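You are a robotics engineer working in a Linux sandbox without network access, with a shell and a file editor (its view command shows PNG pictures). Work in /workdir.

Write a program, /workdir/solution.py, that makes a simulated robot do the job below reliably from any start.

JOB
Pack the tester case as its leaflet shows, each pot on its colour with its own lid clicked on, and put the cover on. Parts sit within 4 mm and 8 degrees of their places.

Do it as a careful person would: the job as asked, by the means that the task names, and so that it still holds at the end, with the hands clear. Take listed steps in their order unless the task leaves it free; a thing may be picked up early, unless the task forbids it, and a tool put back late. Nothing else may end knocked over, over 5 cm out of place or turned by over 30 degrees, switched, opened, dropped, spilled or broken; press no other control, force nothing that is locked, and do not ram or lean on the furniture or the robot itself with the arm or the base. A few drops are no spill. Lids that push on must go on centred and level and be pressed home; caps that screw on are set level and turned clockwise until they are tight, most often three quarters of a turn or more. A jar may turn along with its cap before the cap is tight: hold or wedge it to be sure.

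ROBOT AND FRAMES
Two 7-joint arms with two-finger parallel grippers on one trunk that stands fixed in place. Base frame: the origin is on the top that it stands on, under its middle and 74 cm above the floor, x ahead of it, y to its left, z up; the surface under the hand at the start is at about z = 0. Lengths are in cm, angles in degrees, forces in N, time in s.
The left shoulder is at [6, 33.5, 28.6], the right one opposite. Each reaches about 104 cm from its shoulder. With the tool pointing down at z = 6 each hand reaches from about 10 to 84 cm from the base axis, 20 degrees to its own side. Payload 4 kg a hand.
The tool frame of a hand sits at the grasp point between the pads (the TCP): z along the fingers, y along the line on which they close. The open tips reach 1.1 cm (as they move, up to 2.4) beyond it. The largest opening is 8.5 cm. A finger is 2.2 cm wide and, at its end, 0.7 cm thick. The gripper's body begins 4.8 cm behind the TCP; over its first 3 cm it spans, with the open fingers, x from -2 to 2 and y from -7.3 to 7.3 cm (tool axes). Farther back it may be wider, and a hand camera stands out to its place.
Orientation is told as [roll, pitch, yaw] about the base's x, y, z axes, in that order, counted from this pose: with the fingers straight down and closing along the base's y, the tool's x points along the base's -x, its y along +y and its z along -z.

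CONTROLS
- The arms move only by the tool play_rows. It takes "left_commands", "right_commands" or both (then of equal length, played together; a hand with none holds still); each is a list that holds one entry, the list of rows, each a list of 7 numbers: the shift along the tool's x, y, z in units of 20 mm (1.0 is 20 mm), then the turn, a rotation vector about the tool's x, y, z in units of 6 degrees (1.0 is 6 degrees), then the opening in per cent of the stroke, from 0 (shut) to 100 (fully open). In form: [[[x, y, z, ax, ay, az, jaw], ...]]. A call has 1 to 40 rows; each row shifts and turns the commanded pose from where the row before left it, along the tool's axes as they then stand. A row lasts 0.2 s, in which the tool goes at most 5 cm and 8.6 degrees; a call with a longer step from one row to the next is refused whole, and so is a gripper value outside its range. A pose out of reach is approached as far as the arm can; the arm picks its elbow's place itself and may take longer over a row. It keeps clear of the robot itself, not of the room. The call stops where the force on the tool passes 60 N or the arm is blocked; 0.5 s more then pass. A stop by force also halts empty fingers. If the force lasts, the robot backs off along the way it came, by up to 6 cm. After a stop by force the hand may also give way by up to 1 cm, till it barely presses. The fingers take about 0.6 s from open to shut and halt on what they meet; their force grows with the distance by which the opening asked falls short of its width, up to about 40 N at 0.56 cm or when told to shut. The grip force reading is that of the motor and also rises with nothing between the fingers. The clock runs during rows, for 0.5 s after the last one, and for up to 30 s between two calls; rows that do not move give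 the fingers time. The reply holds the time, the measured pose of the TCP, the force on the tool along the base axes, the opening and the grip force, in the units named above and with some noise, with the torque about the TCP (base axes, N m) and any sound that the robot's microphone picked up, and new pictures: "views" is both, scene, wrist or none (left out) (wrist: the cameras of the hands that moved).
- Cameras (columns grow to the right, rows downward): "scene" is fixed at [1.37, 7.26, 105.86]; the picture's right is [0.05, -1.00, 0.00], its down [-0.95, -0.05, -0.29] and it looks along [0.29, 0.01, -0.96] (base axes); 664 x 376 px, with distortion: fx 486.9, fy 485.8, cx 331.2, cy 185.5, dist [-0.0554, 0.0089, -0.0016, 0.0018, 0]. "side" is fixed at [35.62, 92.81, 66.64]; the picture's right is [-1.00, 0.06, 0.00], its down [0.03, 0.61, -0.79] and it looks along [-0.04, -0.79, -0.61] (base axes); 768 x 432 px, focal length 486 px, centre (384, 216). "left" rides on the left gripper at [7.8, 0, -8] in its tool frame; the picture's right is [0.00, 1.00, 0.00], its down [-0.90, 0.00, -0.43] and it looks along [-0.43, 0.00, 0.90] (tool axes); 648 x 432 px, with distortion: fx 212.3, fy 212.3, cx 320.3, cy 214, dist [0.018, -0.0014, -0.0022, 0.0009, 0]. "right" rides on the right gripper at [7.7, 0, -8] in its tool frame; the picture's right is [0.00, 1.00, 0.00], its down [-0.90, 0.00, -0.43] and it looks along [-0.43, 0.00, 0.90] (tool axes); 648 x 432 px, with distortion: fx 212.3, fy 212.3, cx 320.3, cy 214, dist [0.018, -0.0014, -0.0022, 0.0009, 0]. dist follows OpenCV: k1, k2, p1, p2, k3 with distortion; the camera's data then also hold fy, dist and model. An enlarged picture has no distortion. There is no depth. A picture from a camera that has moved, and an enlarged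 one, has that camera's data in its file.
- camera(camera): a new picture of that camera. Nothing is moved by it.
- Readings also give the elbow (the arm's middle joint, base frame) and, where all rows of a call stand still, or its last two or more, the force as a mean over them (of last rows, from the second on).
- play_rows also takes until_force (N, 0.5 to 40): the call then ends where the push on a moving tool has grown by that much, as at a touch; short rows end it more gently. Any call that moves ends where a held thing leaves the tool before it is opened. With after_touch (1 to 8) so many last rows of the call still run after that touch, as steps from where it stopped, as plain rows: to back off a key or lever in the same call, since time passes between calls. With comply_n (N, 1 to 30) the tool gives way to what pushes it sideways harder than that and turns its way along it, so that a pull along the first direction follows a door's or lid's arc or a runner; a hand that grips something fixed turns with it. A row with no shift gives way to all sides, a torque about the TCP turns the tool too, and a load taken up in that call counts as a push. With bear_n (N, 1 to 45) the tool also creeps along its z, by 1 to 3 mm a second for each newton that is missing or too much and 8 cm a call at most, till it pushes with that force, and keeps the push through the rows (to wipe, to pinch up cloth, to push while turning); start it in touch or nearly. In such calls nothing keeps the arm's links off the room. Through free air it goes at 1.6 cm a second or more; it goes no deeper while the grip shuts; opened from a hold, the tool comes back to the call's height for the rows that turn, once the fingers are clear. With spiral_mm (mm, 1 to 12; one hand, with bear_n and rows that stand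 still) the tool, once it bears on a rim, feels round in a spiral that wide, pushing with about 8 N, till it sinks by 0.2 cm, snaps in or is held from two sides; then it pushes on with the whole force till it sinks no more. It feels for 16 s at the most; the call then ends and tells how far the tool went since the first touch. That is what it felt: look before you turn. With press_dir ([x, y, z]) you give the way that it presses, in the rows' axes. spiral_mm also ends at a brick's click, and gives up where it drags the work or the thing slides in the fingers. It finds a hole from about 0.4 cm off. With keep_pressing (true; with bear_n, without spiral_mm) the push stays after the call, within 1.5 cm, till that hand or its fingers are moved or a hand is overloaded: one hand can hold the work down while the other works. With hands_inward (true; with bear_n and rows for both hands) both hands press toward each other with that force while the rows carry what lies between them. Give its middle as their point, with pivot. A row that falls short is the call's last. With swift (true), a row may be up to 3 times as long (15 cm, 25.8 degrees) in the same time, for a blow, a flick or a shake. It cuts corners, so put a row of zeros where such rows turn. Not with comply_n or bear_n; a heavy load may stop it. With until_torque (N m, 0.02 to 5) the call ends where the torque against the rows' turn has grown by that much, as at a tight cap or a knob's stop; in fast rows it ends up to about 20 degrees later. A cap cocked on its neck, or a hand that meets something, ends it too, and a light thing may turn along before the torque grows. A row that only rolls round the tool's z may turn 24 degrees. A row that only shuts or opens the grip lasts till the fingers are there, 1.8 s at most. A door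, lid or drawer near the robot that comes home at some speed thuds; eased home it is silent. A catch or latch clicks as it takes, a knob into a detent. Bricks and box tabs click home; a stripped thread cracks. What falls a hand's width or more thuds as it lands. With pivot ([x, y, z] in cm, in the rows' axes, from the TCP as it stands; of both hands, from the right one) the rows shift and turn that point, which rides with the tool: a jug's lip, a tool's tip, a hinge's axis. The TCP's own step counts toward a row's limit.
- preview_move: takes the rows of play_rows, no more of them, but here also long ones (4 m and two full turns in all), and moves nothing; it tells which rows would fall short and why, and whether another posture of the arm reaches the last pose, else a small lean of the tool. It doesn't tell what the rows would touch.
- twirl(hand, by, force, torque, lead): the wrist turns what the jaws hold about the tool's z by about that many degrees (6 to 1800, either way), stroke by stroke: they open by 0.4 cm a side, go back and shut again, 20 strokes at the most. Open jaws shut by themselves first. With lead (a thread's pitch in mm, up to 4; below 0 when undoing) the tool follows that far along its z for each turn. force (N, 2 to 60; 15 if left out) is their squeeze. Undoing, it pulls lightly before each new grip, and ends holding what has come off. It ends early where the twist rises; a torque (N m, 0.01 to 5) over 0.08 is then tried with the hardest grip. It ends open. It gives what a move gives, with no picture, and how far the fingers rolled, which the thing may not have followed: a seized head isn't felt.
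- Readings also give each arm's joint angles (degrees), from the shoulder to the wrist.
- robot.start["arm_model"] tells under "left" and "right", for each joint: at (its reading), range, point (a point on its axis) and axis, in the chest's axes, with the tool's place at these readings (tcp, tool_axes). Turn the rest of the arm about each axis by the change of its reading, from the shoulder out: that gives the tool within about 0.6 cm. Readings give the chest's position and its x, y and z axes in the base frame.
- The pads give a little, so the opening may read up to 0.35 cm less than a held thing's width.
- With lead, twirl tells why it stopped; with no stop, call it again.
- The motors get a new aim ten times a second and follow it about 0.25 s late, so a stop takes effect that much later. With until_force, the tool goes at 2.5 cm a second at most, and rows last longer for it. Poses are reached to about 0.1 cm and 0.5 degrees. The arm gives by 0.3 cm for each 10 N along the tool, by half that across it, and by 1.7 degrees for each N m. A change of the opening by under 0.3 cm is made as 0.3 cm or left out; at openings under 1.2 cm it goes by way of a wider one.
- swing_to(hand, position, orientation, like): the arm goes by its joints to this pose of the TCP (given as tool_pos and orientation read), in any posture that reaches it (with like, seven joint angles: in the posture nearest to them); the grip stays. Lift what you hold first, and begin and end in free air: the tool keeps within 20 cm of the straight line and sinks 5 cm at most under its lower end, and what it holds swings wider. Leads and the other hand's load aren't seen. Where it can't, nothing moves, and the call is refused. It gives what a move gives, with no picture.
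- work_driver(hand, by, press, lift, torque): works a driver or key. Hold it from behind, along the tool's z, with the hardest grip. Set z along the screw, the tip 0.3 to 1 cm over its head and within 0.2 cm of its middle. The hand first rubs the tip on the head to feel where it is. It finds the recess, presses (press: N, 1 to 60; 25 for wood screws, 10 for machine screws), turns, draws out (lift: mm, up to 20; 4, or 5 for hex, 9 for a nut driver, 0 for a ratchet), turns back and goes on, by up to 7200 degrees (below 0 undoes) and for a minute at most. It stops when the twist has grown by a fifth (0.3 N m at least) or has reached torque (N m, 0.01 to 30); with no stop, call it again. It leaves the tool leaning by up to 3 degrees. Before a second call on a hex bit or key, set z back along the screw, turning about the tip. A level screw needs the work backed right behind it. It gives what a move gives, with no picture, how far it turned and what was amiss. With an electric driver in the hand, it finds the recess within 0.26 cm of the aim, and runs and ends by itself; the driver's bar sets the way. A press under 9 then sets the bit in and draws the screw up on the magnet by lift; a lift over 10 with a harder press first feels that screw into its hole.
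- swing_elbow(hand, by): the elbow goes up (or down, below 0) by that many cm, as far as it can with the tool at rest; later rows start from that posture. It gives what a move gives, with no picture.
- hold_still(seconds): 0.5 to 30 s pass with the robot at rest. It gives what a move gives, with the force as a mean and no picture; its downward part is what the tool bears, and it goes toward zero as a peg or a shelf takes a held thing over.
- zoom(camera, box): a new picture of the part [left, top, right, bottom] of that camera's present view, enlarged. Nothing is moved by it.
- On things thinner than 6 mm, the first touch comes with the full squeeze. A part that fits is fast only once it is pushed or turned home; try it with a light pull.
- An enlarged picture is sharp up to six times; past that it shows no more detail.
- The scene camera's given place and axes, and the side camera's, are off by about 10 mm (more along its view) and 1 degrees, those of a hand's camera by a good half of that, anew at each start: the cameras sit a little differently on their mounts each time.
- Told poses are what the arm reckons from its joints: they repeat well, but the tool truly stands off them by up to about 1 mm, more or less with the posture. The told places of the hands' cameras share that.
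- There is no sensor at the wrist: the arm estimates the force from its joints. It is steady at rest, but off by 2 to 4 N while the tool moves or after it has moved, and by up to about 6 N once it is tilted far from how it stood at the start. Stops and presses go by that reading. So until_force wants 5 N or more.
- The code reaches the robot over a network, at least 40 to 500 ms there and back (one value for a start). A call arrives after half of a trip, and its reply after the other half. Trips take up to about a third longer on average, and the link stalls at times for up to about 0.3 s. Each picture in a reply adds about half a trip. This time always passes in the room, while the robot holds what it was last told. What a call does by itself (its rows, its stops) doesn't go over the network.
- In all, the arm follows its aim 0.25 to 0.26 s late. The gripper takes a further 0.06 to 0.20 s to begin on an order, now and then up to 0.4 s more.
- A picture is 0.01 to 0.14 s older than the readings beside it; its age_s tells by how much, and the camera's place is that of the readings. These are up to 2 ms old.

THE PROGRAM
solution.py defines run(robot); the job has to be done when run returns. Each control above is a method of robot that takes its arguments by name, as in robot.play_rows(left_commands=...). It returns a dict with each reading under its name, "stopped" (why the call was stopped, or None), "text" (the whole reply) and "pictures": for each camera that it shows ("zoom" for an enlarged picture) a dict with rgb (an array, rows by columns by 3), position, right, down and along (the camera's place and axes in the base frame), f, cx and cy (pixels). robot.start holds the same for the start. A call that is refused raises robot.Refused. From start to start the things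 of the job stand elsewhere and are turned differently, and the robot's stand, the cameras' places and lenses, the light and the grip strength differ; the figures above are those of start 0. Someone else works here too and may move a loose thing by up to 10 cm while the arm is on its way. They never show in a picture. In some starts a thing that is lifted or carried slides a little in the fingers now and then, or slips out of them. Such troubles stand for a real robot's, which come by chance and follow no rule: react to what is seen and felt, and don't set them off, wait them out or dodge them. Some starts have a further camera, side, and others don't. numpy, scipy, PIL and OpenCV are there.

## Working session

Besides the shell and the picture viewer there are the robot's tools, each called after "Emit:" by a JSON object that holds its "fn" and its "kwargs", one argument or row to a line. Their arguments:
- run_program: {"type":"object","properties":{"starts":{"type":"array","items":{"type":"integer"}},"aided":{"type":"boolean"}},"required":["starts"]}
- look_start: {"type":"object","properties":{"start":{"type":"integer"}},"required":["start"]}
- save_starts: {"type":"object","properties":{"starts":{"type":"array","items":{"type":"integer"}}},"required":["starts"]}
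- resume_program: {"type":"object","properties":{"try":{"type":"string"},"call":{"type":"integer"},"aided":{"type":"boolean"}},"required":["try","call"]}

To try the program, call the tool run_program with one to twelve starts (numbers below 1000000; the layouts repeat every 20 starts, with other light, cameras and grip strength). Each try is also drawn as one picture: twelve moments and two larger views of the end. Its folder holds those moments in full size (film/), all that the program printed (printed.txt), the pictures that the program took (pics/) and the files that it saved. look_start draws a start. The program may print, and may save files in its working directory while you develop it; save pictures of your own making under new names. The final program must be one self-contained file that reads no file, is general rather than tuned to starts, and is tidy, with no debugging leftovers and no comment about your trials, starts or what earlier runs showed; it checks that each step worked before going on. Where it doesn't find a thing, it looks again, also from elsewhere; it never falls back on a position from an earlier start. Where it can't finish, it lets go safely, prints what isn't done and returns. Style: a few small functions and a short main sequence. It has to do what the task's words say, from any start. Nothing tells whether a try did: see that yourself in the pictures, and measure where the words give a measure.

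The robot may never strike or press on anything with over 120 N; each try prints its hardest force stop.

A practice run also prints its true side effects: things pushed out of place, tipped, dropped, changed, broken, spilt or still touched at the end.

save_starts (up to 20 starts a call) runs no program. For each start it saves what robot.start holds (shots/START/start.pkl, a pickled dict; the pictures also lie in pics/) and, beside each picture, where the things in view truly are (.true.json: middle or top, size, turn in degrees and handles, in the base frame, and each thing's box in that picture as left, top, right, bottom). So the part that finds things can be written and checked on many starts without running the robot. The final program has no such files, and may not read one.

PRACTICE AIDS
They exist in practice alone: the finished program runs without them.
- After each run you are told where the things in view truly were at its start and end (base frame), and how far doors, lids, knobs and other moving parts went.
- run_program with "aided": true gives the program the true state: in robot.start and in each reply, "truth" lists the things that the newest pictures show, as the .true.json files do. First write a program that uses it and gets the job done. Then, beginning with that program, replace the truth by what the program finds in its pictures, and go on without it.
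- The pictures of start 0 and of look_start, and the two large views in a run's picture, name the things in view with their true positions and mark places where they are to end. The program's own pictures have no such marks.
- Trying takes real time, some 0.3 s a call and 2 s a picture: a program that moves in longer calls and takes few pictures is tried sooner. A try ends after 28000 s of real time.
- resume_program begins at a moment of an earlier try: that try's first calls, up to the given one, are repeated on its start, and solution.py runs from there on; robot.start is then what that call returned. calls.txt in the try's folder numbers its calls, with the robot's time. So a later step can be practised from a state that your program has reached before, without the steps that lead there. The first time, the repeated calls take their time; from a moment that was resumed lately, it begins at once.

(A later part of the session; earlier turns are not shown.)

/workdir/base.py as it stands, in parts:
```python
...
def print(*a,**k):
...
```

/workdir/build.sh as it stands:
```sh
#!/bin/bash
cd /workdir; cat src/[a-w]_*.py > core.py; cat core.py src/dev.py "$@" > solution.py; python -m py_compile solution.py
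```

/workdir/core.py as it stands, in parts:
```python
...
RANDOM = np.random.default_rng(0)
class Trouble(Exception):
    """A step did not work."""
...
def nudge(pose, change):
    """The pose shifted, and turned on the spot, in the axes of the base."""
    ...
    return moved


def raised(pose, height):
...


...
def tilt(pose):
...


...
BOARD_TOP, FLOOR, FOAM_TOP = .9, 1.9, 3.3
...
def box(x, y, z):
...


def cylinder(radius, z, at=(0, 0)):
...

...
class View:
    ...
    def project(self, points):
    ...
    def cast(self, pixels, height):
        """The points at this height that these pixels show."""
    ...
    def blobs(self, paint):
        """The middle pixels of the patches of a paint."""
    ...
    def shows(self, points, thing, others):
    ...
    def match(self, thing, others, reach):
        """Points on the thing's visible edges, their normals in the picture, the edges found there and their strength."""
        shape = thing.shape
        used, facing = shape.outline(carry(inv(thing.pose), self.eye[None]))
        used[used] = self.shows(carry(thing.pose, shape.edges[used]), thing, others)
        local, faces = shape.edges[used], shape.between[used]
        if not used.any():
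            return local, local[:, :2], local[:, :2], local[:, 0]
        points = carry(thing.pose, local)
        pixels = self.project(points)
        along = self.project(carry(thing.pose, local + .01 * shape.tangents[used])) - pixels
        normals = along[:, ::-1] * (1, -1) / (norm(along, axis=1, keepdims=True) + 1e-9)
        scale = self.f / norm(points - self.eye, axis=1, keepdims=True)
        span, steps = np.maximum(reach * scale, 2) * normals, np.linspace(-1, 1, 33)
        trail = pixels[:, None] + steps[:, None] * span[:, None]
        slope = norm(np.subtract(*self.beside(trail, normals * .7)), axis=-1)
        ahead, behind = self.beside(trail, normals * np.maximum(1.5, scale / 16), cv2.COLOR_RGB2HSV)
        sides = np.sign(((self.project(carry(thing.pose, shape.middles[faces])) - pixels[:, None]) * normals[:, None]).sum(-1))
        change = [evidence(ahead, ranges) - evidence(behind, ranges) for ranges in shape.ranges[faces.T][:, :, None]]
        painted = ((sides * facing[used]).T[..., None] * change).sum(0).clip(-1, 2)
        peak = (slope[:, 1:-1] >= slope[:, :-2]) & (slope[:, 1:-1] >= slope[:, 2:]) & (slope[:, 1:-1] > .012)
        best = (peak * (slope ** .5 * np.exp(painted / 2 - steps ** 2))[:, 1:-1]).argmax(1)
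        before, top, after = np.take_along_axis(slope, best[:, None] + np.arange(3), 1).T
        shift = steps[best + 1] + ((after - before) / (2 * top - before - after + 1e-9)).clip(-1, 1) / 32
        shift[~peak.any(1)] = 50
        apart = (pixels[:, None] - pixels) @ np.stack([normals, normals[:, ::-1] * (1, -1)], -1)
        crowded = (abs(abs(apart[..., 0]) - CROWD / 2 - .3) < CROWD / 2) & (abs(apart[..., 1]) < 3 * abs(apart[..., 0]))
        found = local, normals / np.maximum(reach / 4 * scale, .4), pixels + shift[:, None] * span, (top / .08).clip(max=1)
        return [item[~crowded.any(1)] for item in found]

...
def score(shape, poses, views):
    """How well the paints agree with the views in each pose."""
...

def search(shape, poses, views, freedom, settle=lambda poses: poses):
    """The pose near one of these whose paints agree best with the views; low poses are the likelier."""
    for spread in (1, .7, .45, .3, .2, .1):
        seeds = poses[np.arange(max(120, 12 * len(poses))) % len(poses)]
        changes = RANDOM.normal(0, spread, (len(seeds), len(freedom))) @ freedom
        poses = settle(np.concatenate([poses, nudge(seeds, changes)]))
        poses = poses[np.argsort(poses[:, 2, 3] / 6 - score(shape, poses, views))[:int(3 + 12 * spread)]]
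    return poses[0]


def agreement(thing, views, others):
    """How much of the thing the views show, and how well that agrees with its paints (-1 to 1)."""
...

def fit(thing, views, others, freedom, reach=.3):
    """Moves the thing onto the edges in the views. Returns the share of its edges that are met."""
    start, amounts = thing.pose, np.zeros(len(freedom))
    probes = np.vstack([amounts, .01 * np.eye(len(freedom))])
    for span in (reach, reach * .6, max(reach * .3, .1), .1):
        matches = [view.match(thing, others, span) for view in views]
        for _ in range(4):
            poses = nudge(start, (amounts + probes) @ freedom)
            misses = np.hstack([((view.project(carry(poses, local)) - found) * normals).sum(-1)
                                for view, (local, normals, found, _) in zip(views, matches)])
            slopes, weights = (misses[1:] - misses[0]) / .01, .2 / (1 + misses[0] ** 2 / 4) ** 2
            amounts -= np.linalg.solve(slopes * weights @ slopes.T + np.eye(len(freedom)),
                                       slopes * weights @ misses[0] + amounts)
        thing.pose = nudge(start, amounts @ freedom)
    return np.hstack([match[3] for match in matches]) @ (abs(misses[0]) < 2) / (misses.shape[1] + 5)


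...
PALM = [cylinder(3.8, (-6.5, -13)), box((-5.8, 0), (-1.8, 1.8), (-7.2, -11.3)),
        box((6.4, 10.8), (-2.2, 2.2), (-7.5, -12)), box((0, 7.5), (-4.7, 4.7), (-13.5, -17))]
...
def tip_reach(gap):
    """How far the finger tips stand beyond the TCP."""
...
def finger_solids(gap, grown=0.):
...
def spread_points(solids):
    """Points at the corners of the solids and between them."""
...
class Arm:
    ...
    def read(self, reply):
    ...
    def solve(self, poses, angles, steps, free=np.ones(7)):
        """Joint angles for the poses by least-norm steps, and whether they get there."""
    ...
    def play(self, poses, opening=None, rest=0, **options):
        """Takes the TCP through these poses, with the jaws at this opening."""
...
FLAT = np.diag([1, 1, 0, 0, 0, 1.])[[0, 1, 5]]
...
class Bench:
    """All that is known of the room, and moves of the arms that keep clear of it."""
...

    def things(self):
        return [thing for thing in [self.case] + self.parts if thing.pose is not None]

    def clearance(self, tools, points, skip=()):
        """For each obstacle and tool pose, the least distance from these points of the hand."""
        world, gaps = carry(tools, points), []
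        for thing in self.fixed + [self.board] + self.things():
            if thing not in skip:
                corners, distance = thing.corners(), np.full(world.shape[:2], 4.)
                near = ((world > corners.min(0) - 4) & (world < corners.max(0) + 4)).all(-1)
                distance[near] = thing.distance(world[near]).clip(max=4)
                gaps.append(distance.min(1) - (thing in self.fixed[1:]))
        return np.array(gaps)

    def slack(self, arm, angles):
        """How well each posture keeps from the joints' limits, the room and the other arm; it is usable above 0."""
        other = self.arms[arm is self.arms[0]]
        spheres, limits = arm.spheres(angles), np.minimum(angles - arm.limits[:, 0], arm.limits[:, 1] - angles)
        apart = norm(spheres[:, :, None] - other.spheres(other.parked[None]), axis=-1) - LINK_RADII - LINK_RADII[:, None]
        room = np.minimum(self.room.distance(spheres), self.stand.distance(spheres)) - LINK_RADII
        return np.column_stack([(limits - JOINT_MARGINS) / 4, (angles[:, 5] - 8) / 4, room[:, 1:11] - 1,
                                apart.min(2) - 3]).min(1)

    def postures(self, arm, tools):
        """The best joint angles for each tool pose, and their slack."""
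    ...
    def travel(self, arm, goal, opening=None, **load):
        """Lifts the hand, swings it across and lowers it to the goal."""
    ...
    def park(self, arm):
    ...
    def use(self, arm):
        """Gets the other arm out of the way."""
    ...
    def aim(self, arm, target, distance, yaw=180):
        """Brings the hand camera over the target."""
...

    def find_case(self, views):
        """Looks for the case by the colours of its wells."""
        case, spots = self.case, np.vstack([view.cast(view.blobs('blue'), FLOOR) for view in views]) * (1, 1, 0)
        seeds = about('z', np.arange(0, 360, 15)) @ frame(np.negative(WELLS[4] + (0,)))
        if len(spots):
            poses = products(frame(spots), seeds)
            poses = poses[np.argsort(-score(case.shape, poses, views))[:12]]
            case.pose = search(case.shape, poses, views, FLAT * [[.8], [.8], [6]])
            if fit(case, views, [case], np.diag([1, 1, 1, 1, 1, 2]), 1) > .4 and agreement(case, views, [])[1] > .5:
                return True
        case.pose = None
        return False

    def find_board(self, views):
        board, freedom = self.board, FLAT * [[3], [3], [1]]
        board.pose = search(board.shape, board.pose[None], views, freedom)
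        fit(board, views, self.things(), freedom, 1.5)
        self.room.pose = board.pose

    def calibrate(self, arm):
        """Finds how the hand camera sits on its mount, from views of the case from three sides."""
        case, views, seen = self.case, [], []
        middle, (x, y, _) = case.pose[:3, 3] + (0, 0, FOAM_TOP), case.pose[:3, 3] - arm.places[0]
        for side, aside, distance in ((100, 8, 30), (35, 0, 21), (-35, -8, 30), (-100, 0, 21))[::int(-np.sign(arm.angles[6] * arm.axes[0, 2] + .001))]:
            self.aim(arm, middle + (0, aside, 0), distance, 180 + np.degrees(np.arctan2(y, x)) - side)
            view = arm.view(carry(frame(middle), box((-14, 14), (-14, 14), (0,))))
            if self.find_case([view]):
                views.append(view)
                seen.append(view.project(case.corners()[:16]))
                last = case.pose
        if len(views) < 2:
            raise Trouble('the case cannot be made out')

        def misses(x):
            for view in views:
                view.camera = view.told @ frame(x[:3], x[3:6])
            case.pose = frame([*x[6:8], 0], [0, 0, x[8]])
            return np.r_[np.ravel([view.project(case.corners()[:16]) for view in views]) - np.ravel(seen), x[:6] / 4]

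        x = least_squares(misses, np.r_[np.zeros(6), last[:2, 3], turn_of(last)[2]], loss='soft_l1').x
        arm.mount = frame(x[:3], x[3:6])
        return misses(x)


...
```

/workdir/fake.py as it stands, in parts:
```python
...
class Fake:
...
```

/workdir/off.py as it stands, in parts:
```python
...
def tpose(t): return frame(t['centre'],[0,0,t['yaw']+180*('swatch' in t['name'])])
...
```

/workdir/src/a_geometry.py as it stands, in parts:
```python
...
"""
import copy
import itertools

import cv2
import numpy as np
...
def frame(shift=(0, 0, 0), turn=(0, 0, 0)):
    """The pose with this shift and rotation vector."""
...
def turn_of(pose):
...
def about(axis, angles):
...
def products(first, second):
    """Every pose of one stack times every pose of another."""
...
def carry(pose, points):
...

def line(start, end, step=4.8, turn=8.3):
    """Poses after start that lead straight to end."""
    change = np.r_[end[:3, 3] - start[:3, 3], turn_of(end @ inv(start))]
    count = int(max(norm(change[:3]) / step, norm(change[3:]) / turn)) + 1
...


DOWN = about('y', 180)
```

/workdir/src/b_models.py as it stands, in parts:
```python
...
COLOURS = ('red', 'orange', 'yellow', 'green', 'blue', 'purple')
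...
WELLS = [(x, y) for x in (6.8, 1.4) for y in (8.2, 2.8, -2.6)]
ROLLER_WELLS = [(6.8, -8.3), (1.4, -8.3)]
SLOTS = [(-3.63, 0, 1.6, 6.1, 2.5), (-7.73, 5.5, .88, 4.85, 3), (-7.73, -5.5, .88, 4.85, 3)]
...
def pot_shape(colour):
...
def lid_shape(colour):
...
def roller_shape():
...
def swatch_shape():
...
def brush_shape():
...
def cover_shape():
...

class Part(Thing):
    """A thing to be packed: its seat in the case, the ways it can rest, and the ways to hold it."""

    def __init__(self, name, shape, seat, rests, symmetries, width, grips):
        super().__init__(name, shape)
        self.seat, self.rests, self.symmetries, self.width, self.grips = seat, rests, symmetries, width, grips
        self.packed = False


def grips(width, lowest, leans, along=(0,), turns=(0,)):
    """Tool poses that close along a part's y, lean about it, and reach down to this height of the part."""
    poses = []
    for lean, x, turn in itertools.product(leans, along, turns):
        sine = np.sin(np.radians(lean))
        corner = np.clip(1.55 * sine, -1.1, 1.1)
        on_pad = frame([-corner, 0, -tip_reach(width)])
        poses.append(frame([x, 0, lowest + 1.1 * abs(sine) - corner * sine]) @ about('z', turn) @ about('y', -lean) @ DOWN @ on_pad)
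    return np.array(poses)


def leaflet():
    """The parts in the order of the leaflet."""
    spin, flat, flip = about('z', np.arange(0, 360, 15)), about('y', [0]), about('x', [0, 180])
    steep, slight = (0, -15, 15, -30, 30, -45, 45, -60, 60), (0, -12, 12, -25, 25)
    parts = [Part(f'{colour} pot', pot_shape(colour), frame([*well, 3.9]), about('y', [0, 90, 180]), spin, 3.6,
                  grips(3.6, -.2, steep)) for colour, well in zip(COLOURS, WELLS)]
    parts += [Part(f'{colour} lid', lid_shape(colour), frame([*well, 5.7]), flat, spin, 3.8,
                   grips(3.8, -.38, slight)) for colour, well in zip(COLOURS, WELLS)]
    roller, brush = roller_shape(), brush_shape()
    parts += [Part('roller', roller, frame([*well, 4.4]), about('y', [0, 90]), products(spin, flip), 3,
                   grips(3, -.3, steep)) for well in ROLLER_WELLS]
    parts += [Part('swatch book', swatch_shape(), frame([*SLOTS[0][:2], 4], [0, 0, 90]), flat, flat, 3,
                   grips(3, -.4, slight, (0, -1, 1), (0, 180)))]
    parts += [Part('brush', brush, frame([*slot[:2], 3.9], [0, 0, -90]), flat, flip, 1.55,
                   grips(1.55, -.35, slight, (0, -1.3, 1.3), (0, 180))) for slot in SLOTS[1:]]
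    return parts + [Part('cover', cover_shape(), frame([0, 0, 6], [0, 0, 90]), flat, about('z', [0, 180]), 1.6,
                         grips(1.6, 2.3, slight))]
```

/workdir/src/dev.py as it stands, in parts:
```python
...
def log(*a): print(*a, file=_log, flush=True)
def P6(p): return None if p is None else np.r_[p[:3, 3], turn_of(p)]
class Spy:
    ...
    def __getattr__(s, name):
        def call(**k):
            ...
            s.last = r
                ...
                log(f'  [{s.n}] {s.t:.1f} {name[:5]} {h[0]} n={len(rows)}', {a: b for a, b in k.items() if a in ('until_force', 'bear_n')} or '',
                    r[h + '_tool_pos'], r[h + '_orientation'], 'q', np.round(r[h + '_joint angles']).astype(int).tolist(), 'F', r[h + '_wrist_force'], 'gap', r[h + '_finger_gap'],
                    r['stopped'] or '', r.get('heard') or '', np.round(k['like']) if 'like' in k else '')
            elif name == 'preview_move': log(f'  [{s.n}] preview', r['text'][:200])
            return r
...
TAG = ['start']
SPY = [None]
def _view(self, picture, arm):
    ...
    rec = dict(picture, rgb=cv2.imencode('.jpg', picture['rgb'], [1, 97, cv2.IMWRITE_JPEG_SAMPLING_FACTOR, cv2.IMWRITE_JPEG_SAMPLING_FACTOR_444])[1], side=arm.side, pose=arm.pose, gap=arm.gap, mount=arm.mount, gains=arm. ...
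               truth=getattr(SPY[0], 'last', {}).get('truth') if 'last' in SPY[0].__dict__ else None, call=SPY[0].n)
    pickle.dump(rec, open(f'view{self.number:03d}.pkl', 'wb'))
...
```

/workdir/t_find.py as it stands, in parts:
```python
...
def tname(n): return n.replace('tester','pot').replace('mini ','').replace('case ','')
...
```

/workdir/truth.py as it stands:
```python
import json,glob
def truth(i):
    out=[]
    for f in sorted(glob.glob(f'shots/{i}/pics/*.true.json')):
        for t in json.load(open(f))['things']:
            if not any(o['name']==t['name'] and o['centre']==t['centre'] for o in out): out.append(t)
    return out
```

View /workdir/tmp/a.png

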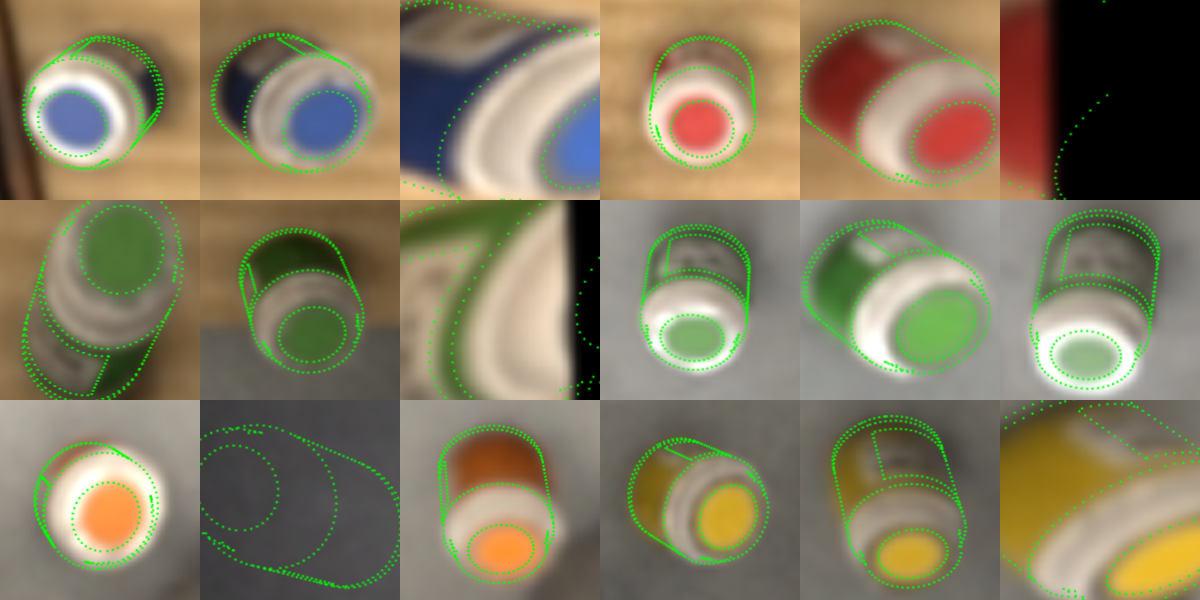

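```bash
cd /workdir && python - <<'E'
s=open('src/a_geometry.py').read()
s=s.replace("import copy\nimport itertools\n","import copy\nimport functools\nimport itertools\n")
s=s.replace('''def line(start''','''def apart(first, second):
    """The distance and the angle between two poses."""
    return norm((first - second)[..., :3, 3], axis=-1), norm(turn_of(inv(first) @ second), axis=-1)


def line(start''')
open('src/a_geometry.py','w').write(s)

s=open('src/b_models.py').read()
a=s.index("class Part(Thing):")
s=s[:a]+'''class Part(Thing):
    """A thing to be packed. While a hand or the case holds it, its pose follows that holder."""

    def __init__(self, name, shape, seat, depth, rests, symmetries, width, grips):
        self.seat, self.depth, self.rests, self.symmetries = seat, depth, rests, symmetries
        self.width, self.grips, self.holder, self.last = width, grips, None, None
        super().__init__(name, shape)

    @property
    def pose(self):
        return self.offset if self.holder is None else self.holder.pose @ self.offset

    @pose.setter
    def pose(self, pose):
        self.offset = pose if self.holder is None else inv(self.holder.pose) @ pose

    def pass_to(self, holder):
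        pose, self.holder = self.pose, holder
        self.pose = pose

    def forget(self):
        self.last, self.holder, self.offset = self.pose, None, None


def grips(width, depths, leans, along=(0,), turns=(0,)):
    """Tool poses that close along a part's y, lean about it, and reach down to these heights of the part."""
    poses = []
    for lowest, lean, x, turn in itertools.product(depths, leans, along, turns):
        sine = np.sin(np.radians(lean))
        corner = np.clip(1.2 * sine, -.7, .7)
        on_pad = frame([corner, 0, -tip_reach(width)])
        poses.append(frame([x, 0, lowest + 1.1 * abs(sine) - corner * sine]) @ about('z', turn) @ about('y', lean) @ DOWN @ on_pad)
    return np.array(poses)


def leaflet():
    """The parts in the order of the leaflet."""
    spin, flat, flip = about('z', np.arange(0, 360, 15)), about('y', [0]), about('x', [0, 180])
    steep, slight = (0, -15, 15, -30, 30, -45, 45, -60, 60), (0, -12, 12, -25, 25)
    parts = [Part(f'{colour} pot', pot_shape(colour), frame([*well, 3.9]), 1.4, about('y', [0, 90, 180]), spin, 3.6,
                  grips(3.6, (-.2,), steep)) for colour, well in zip(COLOURS, WELLS)]
    parts += [Part(f'{colour} lid', lid_shape(colour), frame([*well, 5.7]), .8, flat, spin, 3.8,
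                   grips(3.8, (-.35, -.1), slight)) for colour, well in zip(COLOURS, WELLS)]
    roller, brush = roller_shape(), brush_shape()
    parts += [Part('roller', roller, frame([*well, 4.4]), 1.4, about('y', [0, 90]), products(spin, flip), 3,
                   grips(3, (-.1,), steep)) for well in ROLLER_WELLS]
    parts += [Part('swatch book', swatch_shape(), frame([*SLOTS[0][:2], 4], [0, 0, 90]), .5, flat, flat, 3,
                   grips(3, (-.35, 0), slight, (0, -1, 1), (0, 180)))]
    parts += [Part('brush', brush, frame([*slot[:2], 3.9], [0, 0, -90]), .5, flat, flip, 1.55,
                   grips(1.55, (-.3, 0), slight, (0, -1.3, 1.3), (0, 180))) for slot in SLOTS[1:]]
    return parts + [Part('cover', cover_shape(), frame([0, 0, 6], [0, 0, 90]), 1.4, flat, about('z', [0, 180]), 1.6,
                         grips(1.6, (2.3,), slight))]
'''
open('src/b_models.py','w').write(s)
E
./build.sh; python - <<'E'
import sys; sys.path.insert(0,'/workdir')
from off import *
# check the grips: lowest pad corner, and the stretch of the part's axis that the pad covers
for lean in (0,15,-15,30,-30,45,-45,60,-60):
    g=grips(3.6,(-.2,),(lean,))[0]; tip=tip_reach(3.6)
    pad=carry(g,np.array([(x,0,z) for x in (-1.1,1.1) for z in (tip,tip-3.8)],float))
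    zs=np.arange(-2,2,.05); l=carry(inv(g),np.column_stack([0*zs,0*zs,zs])); k=(abs(l[:,0])<1.1)&(l[:,2]<tip)
    print(lean,'lowest',pad[:,2].min().round(2),'axis',zs[k].min().round(2),zs[k].max().round(2),'pad x at z=.5',l[50,0].round(2),'back from tip',(tip-l[50,2]).round(2))
E
```

```text
0 lowest -0.2 axis -0.2 1.95 pad x at z=.5 -0.0 back from tip 0.7
15 lowest -0.2 axis 0.05 1.95 pad x at z=.5 -0.18 back from tip 0.48
-15 lowest -0.2 axis 0.05 1.95 pad x at z=.5 0.18 back from tip 0.48
30 lowest -0.2 axis 0.05 1.95 pad x at z=.5 -0.37 back from tip 0.39
-30 lowest -0.2 axis 0.05 1.95 pad x at z=.5 0.37 back from tip 0.39
45 lowest -0.2 axis 0.1 1.95 pad x at z=.5 -0.41 back from tip 0.29
-45 lowest -0.2 axis 0.1 1.95 pad x at z=.5 0.41 back from tip 0.29
60 lowest -0.2 axis 0.15 1.95 pad x at z=.5 -0.39 back from tip 0.18
-60 lowest -0.2 axis 0.15 1.95 pad x at z=.5 0.39 back from tip 0.18
```

```bash
cd /workdir && python - <<'E'
s=open('src/c_vision.py').read()
a=s.index("def fit(")
s=s[:a]+'''def fit(thing, views, others, freedom, reach=.3, riders=()):
    """Moves the thing, with its riders, onto the edges in the views. Returns the share of its edges that are met."""
    start, amounts = thing.pose, np.zeros(len(freedom))
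    probes, pairs = np.vstack([amounts, .01 * np.eye(len(freedom))]), list(itertools.product(views, [thing, *riders]))
    for span in (reach, reach * .6, max(reach * .3, .1), .1):
        matches = [view.match(member, others, span) for view, member in pairs]
        for _ in range(4):
            shifts = nudge(start, (amounts + probes) @ freedom) @ inv(thing.pose)
            misses = np.hstack([((view.project(carry(shifts, points)) - found) * normals).sum(-1)
                                for (view, _), (points, normals, found, _) in zip(pairs, matches)])
            slopes, weights = (misses[1:] - misses[0]) / .01, .2 / (1 + misses[0] ** 2 / 4) ** 2
            amounts -= np.linalg.solve(slopes * weights @ slopes.T + np.eye(len(freedom)),
                                       slopes * weights @ misses[0] + amounts)
        thing.pose = nudge(start, amounts @ freedom)
    return np.hstack([match[3] for match in matches]) @ (abs(misses[0]) < 2) / (misses.shape[1] + 5)
'''
s=s.replace("found = local, normals /","found = points, normals /")
open('src/c_vision.py','w').write(s)

s=open('src/e_bench.py').read()
s=s.replace('''    def things(self):
        return [thing for thing in [self.case] + self.parts if thing.pose is not None]
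''','''    def known(self):
        return [part for part in self.parts if part.pose is not None]

    def held_by(self, *holders):
        return [part for part in self.parts if part.holder in holders]

    def things(self):
        """All that stands on the table, as far as it is known."""
        return self.fixed[2:] + [self.case] * (self.case.pose is not None) + self.known()
''')
s=s.replace('''        world, gaps = carry(tools, points), []
        for thing in self.fixed + [self.board] + self.things():
            if thing not in skip:''','''        world, gaps = carry(tools, points), []
        for thing in self.fixed[:2] + [self.board] + self.things():
            if thing not in [*skip, *self.held_by(*self.arms)]:''')
s=s.replace("apart = norm(spheres","spacing = norm(spheres").replace("apart.min(2) - 3","spacing.min(2) - 3")
a=s.index("    def find_case("); b=s.index("    def find_board(")
s=s[:a]+'''    def fit_case(self, views, reach):
        """Fits the case and what is packed in it to the views, and tells whether they agree."""
        case, old = self.case, self.case.pose
        case.pose = frame(old[:3, 3] * (1, 1, 0), turn_of(old) * (0, 0, 1))
        freedom = np.diag([1, 1, .4, 0, 0, 3]) * reach + np.diag([0, 0, 0, 1, 1, 0]) * (reach >= 1)
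        support = fit(case, views, self.things(), freedom, reach, self.held_by(case))
        self.case_fit = support, *agreement(case, views, self.things())
        if support > .25 and self.case_fit[2] > .4:
            return True
        case.pose = old
        return False

    def find_case(self, views):
        """Looks for the case by the colours of its wells."""
        case, old = self.case, self.case.pose
        spots = np.vstack([view.cast(view.blobs('blue'), FOAM_TOP) for view in views]) * (1, 1, 0)
        if len(spots):
            poses = products(frame(spots), about('z', np.arange(0, 360, 15)) @ frame(np.negative(WELLS[4] + (0,))))
            poses = poses[np.argsort(-score(case.shape, poses, views))[:12]]
            case.pose = search(case.shape, poses, views, FLAT * [[.8], [.8], [6]])
            if self.fit_case(views, 1):
                return True
        case.pose = old
        return False

'''+s[b:]
s=s.replace("        arm.mount = frame(x[:3], x[3:6])\n        return misses(x)\n","        arm.mount = frame(x[:3], x[3:6])\n        return misses(x)\n")
open('src/e_bench.py','w').write(s)
E
cat > src/f_finding.py <<'E'


# ---------------------------------------------------------------- finding the parts

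YAWS = about('z', np.arange(0, 360, 20))
SURE = .7


def ground(bench, points):
    """The height of what lies under these points."""
    heights = np.zeros(points.shape[:-1])
    for thing, half, top in ((bench.board, (16.5, 42.5), BOARD_TOP), (bench.case, (9.5, 11.3), FOAM_TOP)):
        heights[(abs(carry(inv(thing.pose), points)[..., :2]) < half).all(-1)] = top
    return heights


def settled(bench, part, poses, loose=False):
    """The poses, raised or lowered till the part touches the ground. Loose, it may lie higher or in a well."""
    corners, poses = carry(poses, part.shape.corners), poses.copy()
    rise = (ground(bench, corners) - corners[..., 2]).max(-1)
    poses[..., 2, 3] += (rise - part.depth * (len(part.rests) > 1)).clip(min=0) if loose else rise
    return poses


def refit(bench, part, poses, views, spread=1.):
    """How sure (up to 2) the pose is that fits the views best near these, and that pose."""
    shape, trial = part.shape, copy.copy(part)
    others, middle = [thing for thing in bench.things() if thing is not part] + [trial], poses[0, :3, 3]
    loose, turn = ground(bench, middle[None])[0] > BOARD_TOP, 25 / shape.radius
    tip = turn * (loose or np.ptp(ground(bench, middle + (shape.radius + spread / 2) * cylinder(1, (0,)))) > 0)
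    trial.pose = search(shape, poses, views, np.diag([.7, .7, loose, tip, tip, turn]) * spread,
                        lambda poses: settled(bench, part, poses, loose))
    support = fit(trial, views, others, np.diag([.3, .3, .05 + tip / 100 + loose / 3, tip / 2, tip / 2, turn / 2]))
    shown, agreed = agreement(trial, views, others)
    return (support + agreed) * shown / (shown + 2) + .4 * shape.clear, trial.pose


def vacant(bench, point):
    """Whether this point is over the table and in no known thing but the case."""
    x, y, _ = point - bench.board.pose[:3, 3]
    return (point[0] > -3 and x < 18 and abs(y) < 52
            and all(thing.distance(point[None])[0] > .05 for thing in bench.things() if thing is not bench.case))


def seeing(bench, point, views):
    """The two views that show this point best."""
    others = [thing for thing in bench.things() if thing.distance(point[None])[0] > 0]
    views = [view for view in views if view.shows(point[None], None, others)[0]]
    return sorted(views, key=lambda view: norm(view.eye - point) / view.f)[:2]


def candidates(bench, part, views):
    """How sure the views are of a part like this one in various poses."""
    shape, spots, guesses = part.shape, [], []
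    key = shape.dots[shape.dot_paints == shape.key].mean(0)
    height = (shape.corners[:, 2].max() + key[2]) / 2 - shape.corners[:, 2].min()
    for view in views:
        pixels = view.blobs(shape.key)
        pixels = pixels[norm((view.cast(pixels, FLOOR) - (bench.case.pose @ part.seat)[:3, 3])[:, :2], axis=1) > 1.5]
        for spot in view.cast(pixels, ground(bench, view.cast(pixels, height + 2))[:, None] + height):
            if all(norm(spot - other) > 1.2 for other in spots) and vacant(bench, spot) and seeing(bench, spot, [view]):
                spots.append(spot)
    for spot in spots:
        best = seeing(bench, spot, views)
        for rest in part.rests:
            jitter = RANDOM.normal(0, .6, (6 * len(YAWS), 3))
            poses = settled(bench, part, frame(spot + jitter) @ np.tile(YAWS, (6, 1, 1)) @ rest @ frame(-key))
            scores = score(shape, poses, best)
            guesses.append((scores.max(), poses[np.argsort(-scores)[:5]], best))
    guesses = sorted(guesses, key=lambda guess: -guess[0])[:8]
    if part.last is not None and seeing(bench, part.last[:3, 3], views):
        guesses.append((1, part.last[None], seeing(bench, part.last[:3, 3], views)))
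    found = [refit(bench, part, poses, best) for top, poses, best in guesses if top > 0]
    return [(sure, pose) for sure, pose in found if vacant(bench, pose[:3, 3])]


def look(bench, views):
    """Brings the belief in line with the views: checks the known things, then seeks the missing parts."""
    shown, agreed = agreement(bench.case, views, bench.things())
    if shown > 50 and agreed < .4:
        bench.find_case(views)
    for part in bench.known():
        shown, agreed = agreement(part, views, bench.things())
        if shown > 20 and part.holder is None:
            sure, pose = refit(bench, part, part.pose[None], seeing(bench, part.pose[:3, 3], views) or views, .3)
            if sure > SURE:
                part.pose = pose
            elif agreed < 0:
                part.forget()
    for least in (1.4, SURE):
        for part in sorted(bench.parts, key=lambda part: (len(part.rests), -part.shape.radius)):
            if part.pose is None and (least == SURE or len(part.rests) == 1):
                sure, pose = max(candidates(bench, part, views), key=lambda pair: pair[0], default=(0, None))
                if sure > least - .3 * part.shape.clear * (least > SURE):
                    part.pose, part.sure = pose, sure


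def around(point, *halves):
    """The corners of a level rectangle round this point."""
    return point + box(*[(-half, half) for half in np.broadcast_to(halves, 2)], (0,))


def survey(bench, target, yaw=180, distance=35):
    """Views of the table round the target, from the hand that gets there."""
    for arm in bench.arms[::1 if target[1] > -3 else -1]:
        try:
            bench.aim(arm, target, distance, yaw)
            return [arm.view(), arm.view(around(target, distance * .46, distance * .6))]
        except Trouble:
            continue
    return []


def stations(bench):
    """Points over which the hands look for parts, from right to left."""
    right, middle, left = carry(bench.board.pose, box((3,), (-27, 0, 27), (2,)))
    return [right, np.array([13, -17, 2]), np.array([13, 12, 2]), middle, left]


def get_bearings(bench):
    """Finds the case, the hand cameras' true places, the board and the parts."""
    left, right = bench.arms
    for target in ((30, 12, 0), (30, 0, 0), (30, 24, 0)):
        bench.aim(left, target, 44)
        if bench.find_case([left.view()]):
            break
    else:
        raise Trouble('the case is not to be seen')
    bench.board.pose = bench.room.pose = frame(bench.case.pose[:3, 3] * (1, 1, 0) + (5.5, 0, 0))
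    views = []
    for arm in (right, left):
        bench.calibrate(arm)
        for target in stations(bench):
            if (target[1] > -3) == (arm is left):
                views += survey(bench, target)
    bench.find_board(views[::2])
    look(bench, views)


def locate(bench, part):
    """Looks for a part whose place is not known: where it was last, then everywhere and from other sides."""
    targets = [(target, yaw, 35) for yaw in (180, 110, 250) for target in stations(bench)]
    if part.last is not None:
        targets = [(part.last[:3, 3] * (1, 1, 0), yaw, 28) for yaw in (180, 110)] + targets
    for target in targets:
        if part.pose is None:
            look(bench, survey(bench, *target))
    if part.pose is None:
        raise Trouble('it is not to be seen')
E
cat > src/g_handling.py <<'E'


# ---------------------------------------------------------------- picking and placing

CARRY = 7.8
BACK = frame([0, 0, -3])


@functools.cache
def hand_points(*gaps):
    return spread_points([solid for gap in gaps for solid in finger_solids(gap)] + PALM)


def above(tool):
    return raised(tool @ BACK, 6)


def awkwardness(bench, part, tools, least):
    """For each arm and each tool pose at the part: a cost, infinite where the hand does not fit or reach."""
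    costs, lean = np.full((2, len(tools)), np.inf), 180 - tilt(tools)
    usable = np.flatnonzero(lean < 65)
    gaps = bench.clearance(tools[usable], hand_points(part.width, part.width + .5), [part])
    usable, crowding = usable[gaps.min(0) > least], 3 * np.exp(-gaps[:, gaps.min(0) > least] / .35).sum(0)
    for arm, row in zip(bench.arms, costs if len(usable) else ()):
        slack = bench.postures(arm, np.concatenate([tools[usable], above(tools[usable])]))[1].reshape(2, -1).min(0)
        row[usable] = np.where(slack > 0, lean[usable] / 25 + crowding + 2 * np.exp(-slack / 1.5), np.inf)
    return costs


def plan(bench, part, goals, whim):
    """The arm, the tool pose for the pick, and the part's pose at the goal; None if no grip serves both ends."""
    picks, places = products(part.pose @ part.symmetries, part.grips), products(goals, part.grips)
    taking, putting = awkwardness(bench, part, picks, .08), awkwardness(bench, part, places, .05)
    for arm, row in zip(bench.arms, taking):
        distance, angle = apart(arm.pose, above(picks))
        row += np.minimum(distance / 10 + angle / 40, 2.5) + angle / 400 if arm is bench.busy else 3.5
    taking, putting = [(costs + whim * RANDOM.random(costs.shape)).reshape(2, -1, len(part.grips)) for costs in (taking, putting)]
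    total = taking.min(1) + putting.min(1) + apart(part.grips[0], part.grips)[0] + whim * RANDOM.random((2, len(part.grips)))
    side, grip = np.unravel_index(total.argmin(), total.shape)
    if np.isfinite(total.min()):
        symmetry, goal = part.symmetries[taking[side, :, grip].argmin()], goals[putting[side, :, grip].argmin()]
        return bench.arms[side], part.pose @ symmetry @ part.grips[grip], goal @ inv(symmetry)


def free_spot(bench, part):
    """The part standing on the nearest place of the board that has room round it, in all its like poses."""
    yaw = np.degrees(np.arctan2(part.pose[1, 0], part.pose[0, 0]))
    grid = box(np.arange(-12, 11, 2), np.arange(-34, 35, 2), (0,))
    poses = settled(bench, part, frame(carry(bench.board.pose, grid), [0, 0, yaw]))
    room = bench.clearance(poses, spread_points([part.shape.corners]), [part, bench.board, bench.fixed[0]]).min(0)
    level = ground(bench, poses[:, :3, 3]) == BOARD_TOP
    return poses[np.argmax(room + 9 * level - apart(part.pose, poses)[0] / 25)] @ part.symmetries


def feel(arm, path, force=8, step=1.5, opening=None):
    """Moves gently along the path till the hand touches something. Returns how far from its end that was."""
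    corners = [arm.pose, *path]
    arm.play(np.concatenate([line(*leg, step) for leg in zip(corners, corners[1:])]), opening, until_force=force)
    return apart(arm.pose, path[-1])[0]


def pick(bench, part, goals, whim):
    """Takes hold of the part in a way that suits one of the goals. Returns the arm and that goal, or None."""
    for visit in range(4):
        move = plan(bench, part, goals, whim * (visit == 0))
        if move is None:
            return None
        arm, tool, goal = move
        distance, angle = apart(arm.pose, above(tool))
        if visit and arm is bench.busy and distance < 5 and angle < 50:
            break
        bench.use(arm)
        bench.travel(arm, above(tool), opening=part.width + 3)
        part.forget()
        look(bench, [arm.view(around(part.last[:3, 3], part.shape.radius + 5))])
        if part.pose is None:
            look(bench, [arm.view()])
        if part.pose is None:
            raise Trouble('it is no longer there')
    else:
        raise Trouble('it does not stay in its place')
    gaps = [bench.clearance(tool[None], hand_points(part.width + extra), [part]).min() for extra in (1.4, .9, .5)]
    opening = part.width + (1.4 if gaps[0] > .2 else .9 if gaps[1] > .15 else .5)
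    bench.move(arm, [above(tool)], opening)
    short = feel(arm, [tool @ BACK, tool])
    if short > .6:
        raise Trouble('the fingers met something')
    arm.play([arm.pose @ frame([0, 0, -.2 * bool(arm.reply['stopped'])])], rest=0) if arm.reply['stopped'] else None
    arm.play([arm.pose], 0)
    if not -.6 < arm.gap - part.width < .35:
        part.forget()
        raise Trouble('the fingers did not close on it')
    part.pass_to(arm)
    return arm, goal


def sight(bench, arm, part, views, spread):
    """Measures how the part sits in the fingers."""
    if arm.gap < part.width - .7:
        raise Trouble('it has slipped out')
    axes, turn = np.kron(np.eye(2), arm.pose[:3, :3].T), 15 / part.shape.radius
    if agreement(part, views, bench.things())[1] < .2 or spread:
        part.pose = search(part.shape, part.pose[None], views[-1:], axes[[0, 2, 4]] * [[.5], [.5], [turn]], lambda poses: poses, 0)
    support = fit(part, views, bench.things(), axes * np.c_[[.3, .05, .2, .5, turn / 2, 1]])
    part.held_fit = support, *agreement(part, views, bench.things())
    if support + part.held_fit[2] + .4 * part.shape.clear < SURE:
        raise Trouble('it cannot be made out in the fingers')


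def place(bench, arm, part, base, goal):
    """Sets the held part down at the goal, which is given relative to the case or the board."""
    def tool(height):
        return raised(base.pose @ goal @ inv(part.offset), height)

    def measure(close):
        views = [arm.view()] + ([arm.view(np.vstack([around(part.pose[:3, 3], 4), part.corners()]))] if close else [])
        sight(bench, arm, part, views, False)
        if base is bench.case and not (bench.fit_case(views, .3 if close else .6) or bench.find_case(views[:1])):
            raise Trouble('the case is not to be seen')

    high = CARRY - carry(base.pose @ goal, part.shape.corners)[:, 2].min()
    for _ in range(3):
        load = np.vstack([hand_points(part.width), carry(part.offset, spread_points([part.shape.corners]))])
        bench.travel(arm, tool(high), load=load, floor=CARRY)
        measure(close=False)
        if apart(arm.pose, tool(high))[0] < 3:
            break
    for trial in range(4):
        if bench.clearance(tool(0)[None], hand_points(part.width + .3)).min() < -.1:
            raise Trouble('the fingers have no room there')
        if feel(arm, [tool((arm.pose - tool(0))[2, 3]), tool(part.depth + .8)]) > .5:
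            raise Trouble('something is in the way')
        measure(close=True)
        aside = frame(RANDOM.normal(0, .05 * trial, 3) * (1, 1, 0))
        feel(arm, [aside @ tool(part.depth + .6), aside @ tool(-.4)], 6, .2)
        proud = (arm.pose - tool(0))[2, 3]
        log('   proud', round(proud, 2), 'hold', P6(part.offset), np.round(part.held_fit, 2), 'case', P6(bench.case.pose), np.round(bench.case_fit, 2))
        if 'lid' in part.name and base is bench.case and proud < .55:
            feel(arm, [arm.pose, raised(arm.pose, -1.4)], 22, .2)
            return arm.reply['heard'] == 'snap'
        if proud < .27:
            return True
        bench.move(arm, [raised(arm.pose, part.depth + .8 - proud)])
    raise Trouble('it does not go in')


def let_go(bench, arm, extra=.5):
    """Opens the fingers a little and draws the hand back."""
    for part in bench.held_by(arm):
        part.pass_to(None)
    arm.play([arm.pose], max(arm.opening, arm.gap + extra))
    arm.play([arm.pose @ BACK, above(arm.pose)], rest=1)


def is_seated(bench, part):
    distance, angle = apart(bench.case.pose @ part.seat @ part.symmetries, part.pose)
    round_part = len(part.symmetries) > 2
    return distance[0] < .3 and angle.min() < 5 + 4 * round_part


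def check(bench, arm, part):
    """Looks at a part that has been put in, and counts it as packed if it sits in its seat."""
    views = [arm.view(around(part.pose[:3, 3], part.shape.radius + 7))]
    bench.fit_case(views, .3)
    support = fit(part, views, bench.things(), np.diag([.2, .2, .2, 2, 2, 2]), .4)
    sure = support + agreement(part, views, bench.things())[1] + .4 * part.shape.clear
    log('   check', part.name, round(sure, 2), P6(inv(bench.case.pose) @ part.pose), part.seat[:3, 3], np.round(bench.case_fit, 2))
    if sure < SURE:
        part.forget()
    elif is_seated(bench, part):
        part.pass_to(bench.case)


def set_aside(bench, part, whim):
    """Stands the part on a free spot of the board. Tells whether it could be taken."""
    held = pick(bench, part, free_spot(bench, part), whim)
    if held:
        place(bench, held[0], part, bench.board, inv(bench.board.pose) @ held[1])
        let_go(bench, held[0])
    return held


def put_in(bench, part, whim):
    """One try at bringing the part into its seat, or at making that possible."""
    held = pick(bench, part, bench.case.pose @ part.seat @ part.symmetries, whim)
    if held:
        arm, goal = held
        place(bench, arm, part, bench.case, inv(bench.case.pose) @ goal)
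        let_go(bench, arm)
        check(bench, arm, part)
    elif not set_aside(bench, part, whim):
        neighbours = [other for other in bench.held_by(None) if other.pose is not None and other is not part]
        set_aside(bench, min(neighbours, key=lambda other: other.distance(part.corners()).min()), whim)


def recover(bench):
    """Empties the hand after a trouble: a part that is still held is stood on a free spot."""
    arm = bench.busy
    for part in bench.held_by(arm) if arm else ():
        try:
            if arm.gap > part.width - .7:
                spots = free_spot(bench, part)
                costs = awkwardness(bench, part, spots @ inv(part.offset), 0)[bench.arms.index(arm)]
                place(bench, arm, part, bench.board, inv(bench.board.pose) @ spots[costs.argmin()])
        except Trouble:
            feel(arm, [raised(arm.pose, -part.corners()[:, 2].min())])
        part.forget()
    if arm:
        let_go(bench, arm)


def pack(bench, part):
    """Tries till the part sits in its seat, and tells whether it does."""
    for attempt in range(8):
        if part.holder is not bench.case:
            try:
                log('PART', part.name, attempt, P6(part.pose))
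                TAG[0] = part.name
                locate(bench, part)
                put_in(bench, part, min(attempt, 2))
            except Trouble as trouble:
                print(f'{part.name}: {trouble}')
                log('TROUBLE', trouble)
                recover(bench)
    return part.holder is bench.case


def run(robot):
    bench = Bench(robot)
    try:
        get_bearings(bench)
        all(pack(bench, part) for part in bench.parts)
        bench.use(None)
    except Trouble as trouble:
        print(trouble)
    left = [part.name for part in bench.parts if part.holder is not bench.case]
    print('Not done: ' + ', '.join(left) if left else 'The case is packed and covered.')
E
python - <<'E'
s=open('/workdir/src/c_vision.py').read()
s=s.replace("settle=lambda poses: poses):","settle=lambda poses: poses, weight=1 / 6):").replace("poses[:, 2, 3] / 6 - score","poses[:, 2, 3] * weight - score")
open('/workdir/src/c_vision.py','w').write(s)
s=open('/workdir/src/dev.py').read()
s=s.replace("""                    r[h + '_tool_pos'], r[h + '_orientation'], 'q', np.round(r[h + '_joint angles']).astype(int).tolist(), 'F', r[h + '_wrist_force'], 'gap', r[h + '_finger_gap'],
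                    r['stopped'] or '', r.get('heard') or '', np.round(k['like']) if 'like' in k else '')""","""                    r[h + '_tool_pos'], r[h + '_orientation'], 'F', r[h + '_wrist_force'], 'gap', r[h + '_finger_gap'],
                    r['stopped'] or '', r.get('heard') or '')""")
s=s.replace("call=SPY[0].n)","call=SPY[0].n,\n               belief=BENCH and dict(case=BENCH[0].case.pose, board=BENCH[0].board.pose, parts=[(p.pose, getattr(p.holder, 'side', getattr(p.holder, 'name', None)), p.last) for p in BENCH[0].parts]))")
s=s.replace("SPY = [None]","SPY = [None]; BENCH = []")
s+='''_binit = Bench.__init__
def _bench(self, robot):
    _binit(self, robot); BENCH.append(self)
Bench.__init__ = _bench
_look = look
def look(bench, views):
    before = [p.pose for p in bench.parts]; t = time.time(); _look(bench, views)
    for p, b in zip(bench.parts, before):
        if b is None and p.pose is not None: log('   found', p.name, round(p.sure, 2), p.pose[:3, 3], 'tilt', tilt(p.pose).round(), '' if p.last is None else 'moved %.2f' % apart(p.last, p.pose)[0])
        if b is not None and p.pose is None: log('   lost', p.name)
    log('   look %.1fs missing' % (time.time() - t), [p.name for p in bench.parts if p.pose is None])
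_run = run
def run(robot):
    robot = SPY[0] = Spy(robot)
    try: _run(robot)
    except Exception: log(traceback.format_exc()); print(traceback.format_exc()[-400:])
'''
open('/workdir/src/dev.py','w').write(s)
E
./build.sh && wc -l core.py
```

```text
1170 core.py
```

```bash
cd /workdir && python - <<'E'
s=open('src/g_handling.py').read()
s=s.replace("""    arm.play([arm.pose @ BACK, above(arm.pose)], rest=1)
""","""    if arm.pose[2, 3] < 14:
        arm.play([arm.pose @ BACK, above(arm.pose)], rest=1)
""")
s=s.replace("""    arm.play([arm.pose @ frame([0, 0, -.2 * bool(arm.reply['stopped'])])], rest=0) if arm.reply['stopped'] else None
""","""    if arm.reply['stopped']:
        arm.play([raised(arm.pose, .25)])
""")
open('src/g_handling.py','w').write(s)
E
./build.sh
python - <<'E'
# dry run of the planner on all layouts with true poses
from t_find import *
import core
for i in (0,4,8):
    F=Fake(i); B=F.B=Bench(F); T=truth(i); cv=[t for t in T if 'cover' in t['name']][0]
    d=[d for d in MOUNTS if d.endswith('start%d'%i)][0]; B.case.pose=MOUNTS[d]['case']; B.board.pose=B.room.pose=B.case.pose@frame([5.5,0,0])
    used=[]
    for p in B.parts:
        tt=[t for t in T if tname(t['name'])==p.name and t not in used]
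        if tt: used.append(tt[0]); p.pose=tpose(tt[0])@about('y',90*(tt[0]['tilt']>60))
    for a in B.arms[::-1]: B.busy=a; B.park(a)
    for p in B.parts:
        if p.pose is not None:
            t0=time.time(); m=plan(B,p,B.case.pose@p.seat@p.symmetries,0)
            print(i,p.name,p.pose[:3,3],'%.1fs'%(time.time()-t0),m and (m[0].side,(180-tilt(m[1])).round(),(180-tilt(m[2]@inv(p.pose)@m[1])).round()))
        p.pose=B.case.pose@p.seat; p.pass_to(B.case)
E
```

```text
Traceback (most recent call last):
  File "<stdin>", line 6, in <module>
IndexError: list index out of range
```

```bash
cd /workdir && cat > t_plan.py <<'E'
# dry run of the planner with true poses
from t_find import *
def scene(i):
    F=Fake(i); B=F.B=Bench(F); T=truth(i)
    d=[d for d in NEW+DIRS if d.endswith('start%d'%i)][0]; B.case.pose=pickle.load(open(d+'/scene.pkl','rb'))['case'] if os.path.exists(d+'/scene.pkl') else MOUNTS[d]['case']; B.board.pose=B.room.pose=B.case.pose@frame([5.5,0,0])
    used=[]
    for p in B.parts:
        tt=[t for t in T if tname(t['name'])==p.name and t not in used]
        if tt: used.append(tt[0]); p.pose=tpose(tt[0])@about('y',90*(tt[0]['tilt']>60))
    for a in B.arms[::-1]: B.busy=a; B.park(a)
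    return B
if __name__=='__main__':
  for i in map(int,sys.argv[1:]):
    B=scene(i)
    for p in B.parts:
        if p.pose is not None:
            t0=time.time(); m=plan(B,p,B.case.pose@p.seat@p.symmetries,0)
            print(i,p.name,p.pose[:3,3],'%.1fs'%(time.time()-t0),m and (m[0].side,float((180-tilt(m[1])).round()),float((180-tilt(m[2]@inv(p.pose)@m[1])).round())))
        p.pose=B.case.pose@p.seat; p.pass_to(B.case)
E
ls runs/008_start0 runs/009_start4 | head -8; python t_plan.py 3 19
```

```text
runs/008_start0:
calls.txt
film
film.png
log.txt
pics
printed.txt
scene.pkl
3 red pot [ 29.6 -15.5   2.9] 0.8s ('left', 0.0, 0.0)
3 orange pot [ 22.4 -15.9   2.9] 0.8s ('left', 0.0, 0.0)
3 yellow pot [ 29.5 -31.6   2.9] 0.8s ('right', 15.0, 15.0)
3 green pot [ 22.3 -25.8   2.9] 0.7s ('left', 15.0, 15.0)
3 blue pot [32.7 -5.   2.9] 0.8s ('right', 0.0, 0.0)
3 purple pot [19.  -8.2  2.4] 0.8s ('left', 0.0, 0.0)
3 red lid [ 42.5 -29.8   1.5] 1.0s ('right', 0.0, 0.0)
3 orange lid [ 36.3 -32.8   1.3] 0.9s ('right', 0.0, 0.0)
3 yellow lid [48.7 -8.7  1.5] 0.9s ('right', 0.0, 0.0)
3 green lid [ 40.  -19.8   1.5] 1.1s ('right', 0.0, 0.0)
3 roller [48.  31.1  3.4] 0.8s ('left', 0.0, 0.0)
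3 roller [48.9 -3.   3.4] 0.7s ('right', 0.0, 0.0)
3 swatch book [48.2 40.3  1.6] 0.2s ('left', 0.0, 0.0)
3 brush [46.2 19.   1.5] 0.3s ('right', 0.0, 0.0)
3 brush [50.7 21.8  1.5] 0.2s ('right', 0.0, 0.0)
3 cover [27.7 41.   5. ] 0.1s ('left', 12.0, 12.0)
19 red pot [  6.6 -22.5   2. ] 0.5s ('right', 30.0, 30.0)
19 orange pot [ 26.  -10.4   2.9] 0.6s ('left', 0.0, 0.0)
19 yellow pot [ 28.9 -31.8   1.8] 0.4s ('right', 45.0, 45.0)
19 green pot [14.5 -6.8  2. ] 0.7s ('left', 0.0, 0.0)
19 blue pot [35.7 -2.9  2.9] 0.7s ('right', 0.0, 0.0)
19 purple pot [ 19.  -17.8   2.4] 0.6s ('left', 0.0, 0.0)
19 red lid [ 43.5 -28.    1.2] 0.7s ('right', 0.0, 0.0)
19 orange lid [ 39.9 -21.5   1.5] 0.9s ('right', 0.0, 0.0)
19 yellow lid [46.8  4.7  1.5] 0.9s ('right', 0.0, 0.0)
19 green lid [ 51.3 -26.1   1.5] 0.7s ('right', 0.0, 0.0)
19 roller [50.4 11.5  3.4] 0.6s ('right', 0.0, 0.0)
19 roller [49.4 18.7  3.4] 0.6s ('right', 0.0, 0.0)
19 swatch book [48.2 45.3  1.6] 0.2s ('left', 0.0, 0.0)
19 brush [45.7 26.8  1.5] 0.2s ('right', 12.0, 12.0)
19 brush [50.7 26.8  1.5] 0.2s ('left', 0.0, 0.0)
19 cover [31.5 49.   5. ] 0.1s ('left', 0.0, 0.0)
```

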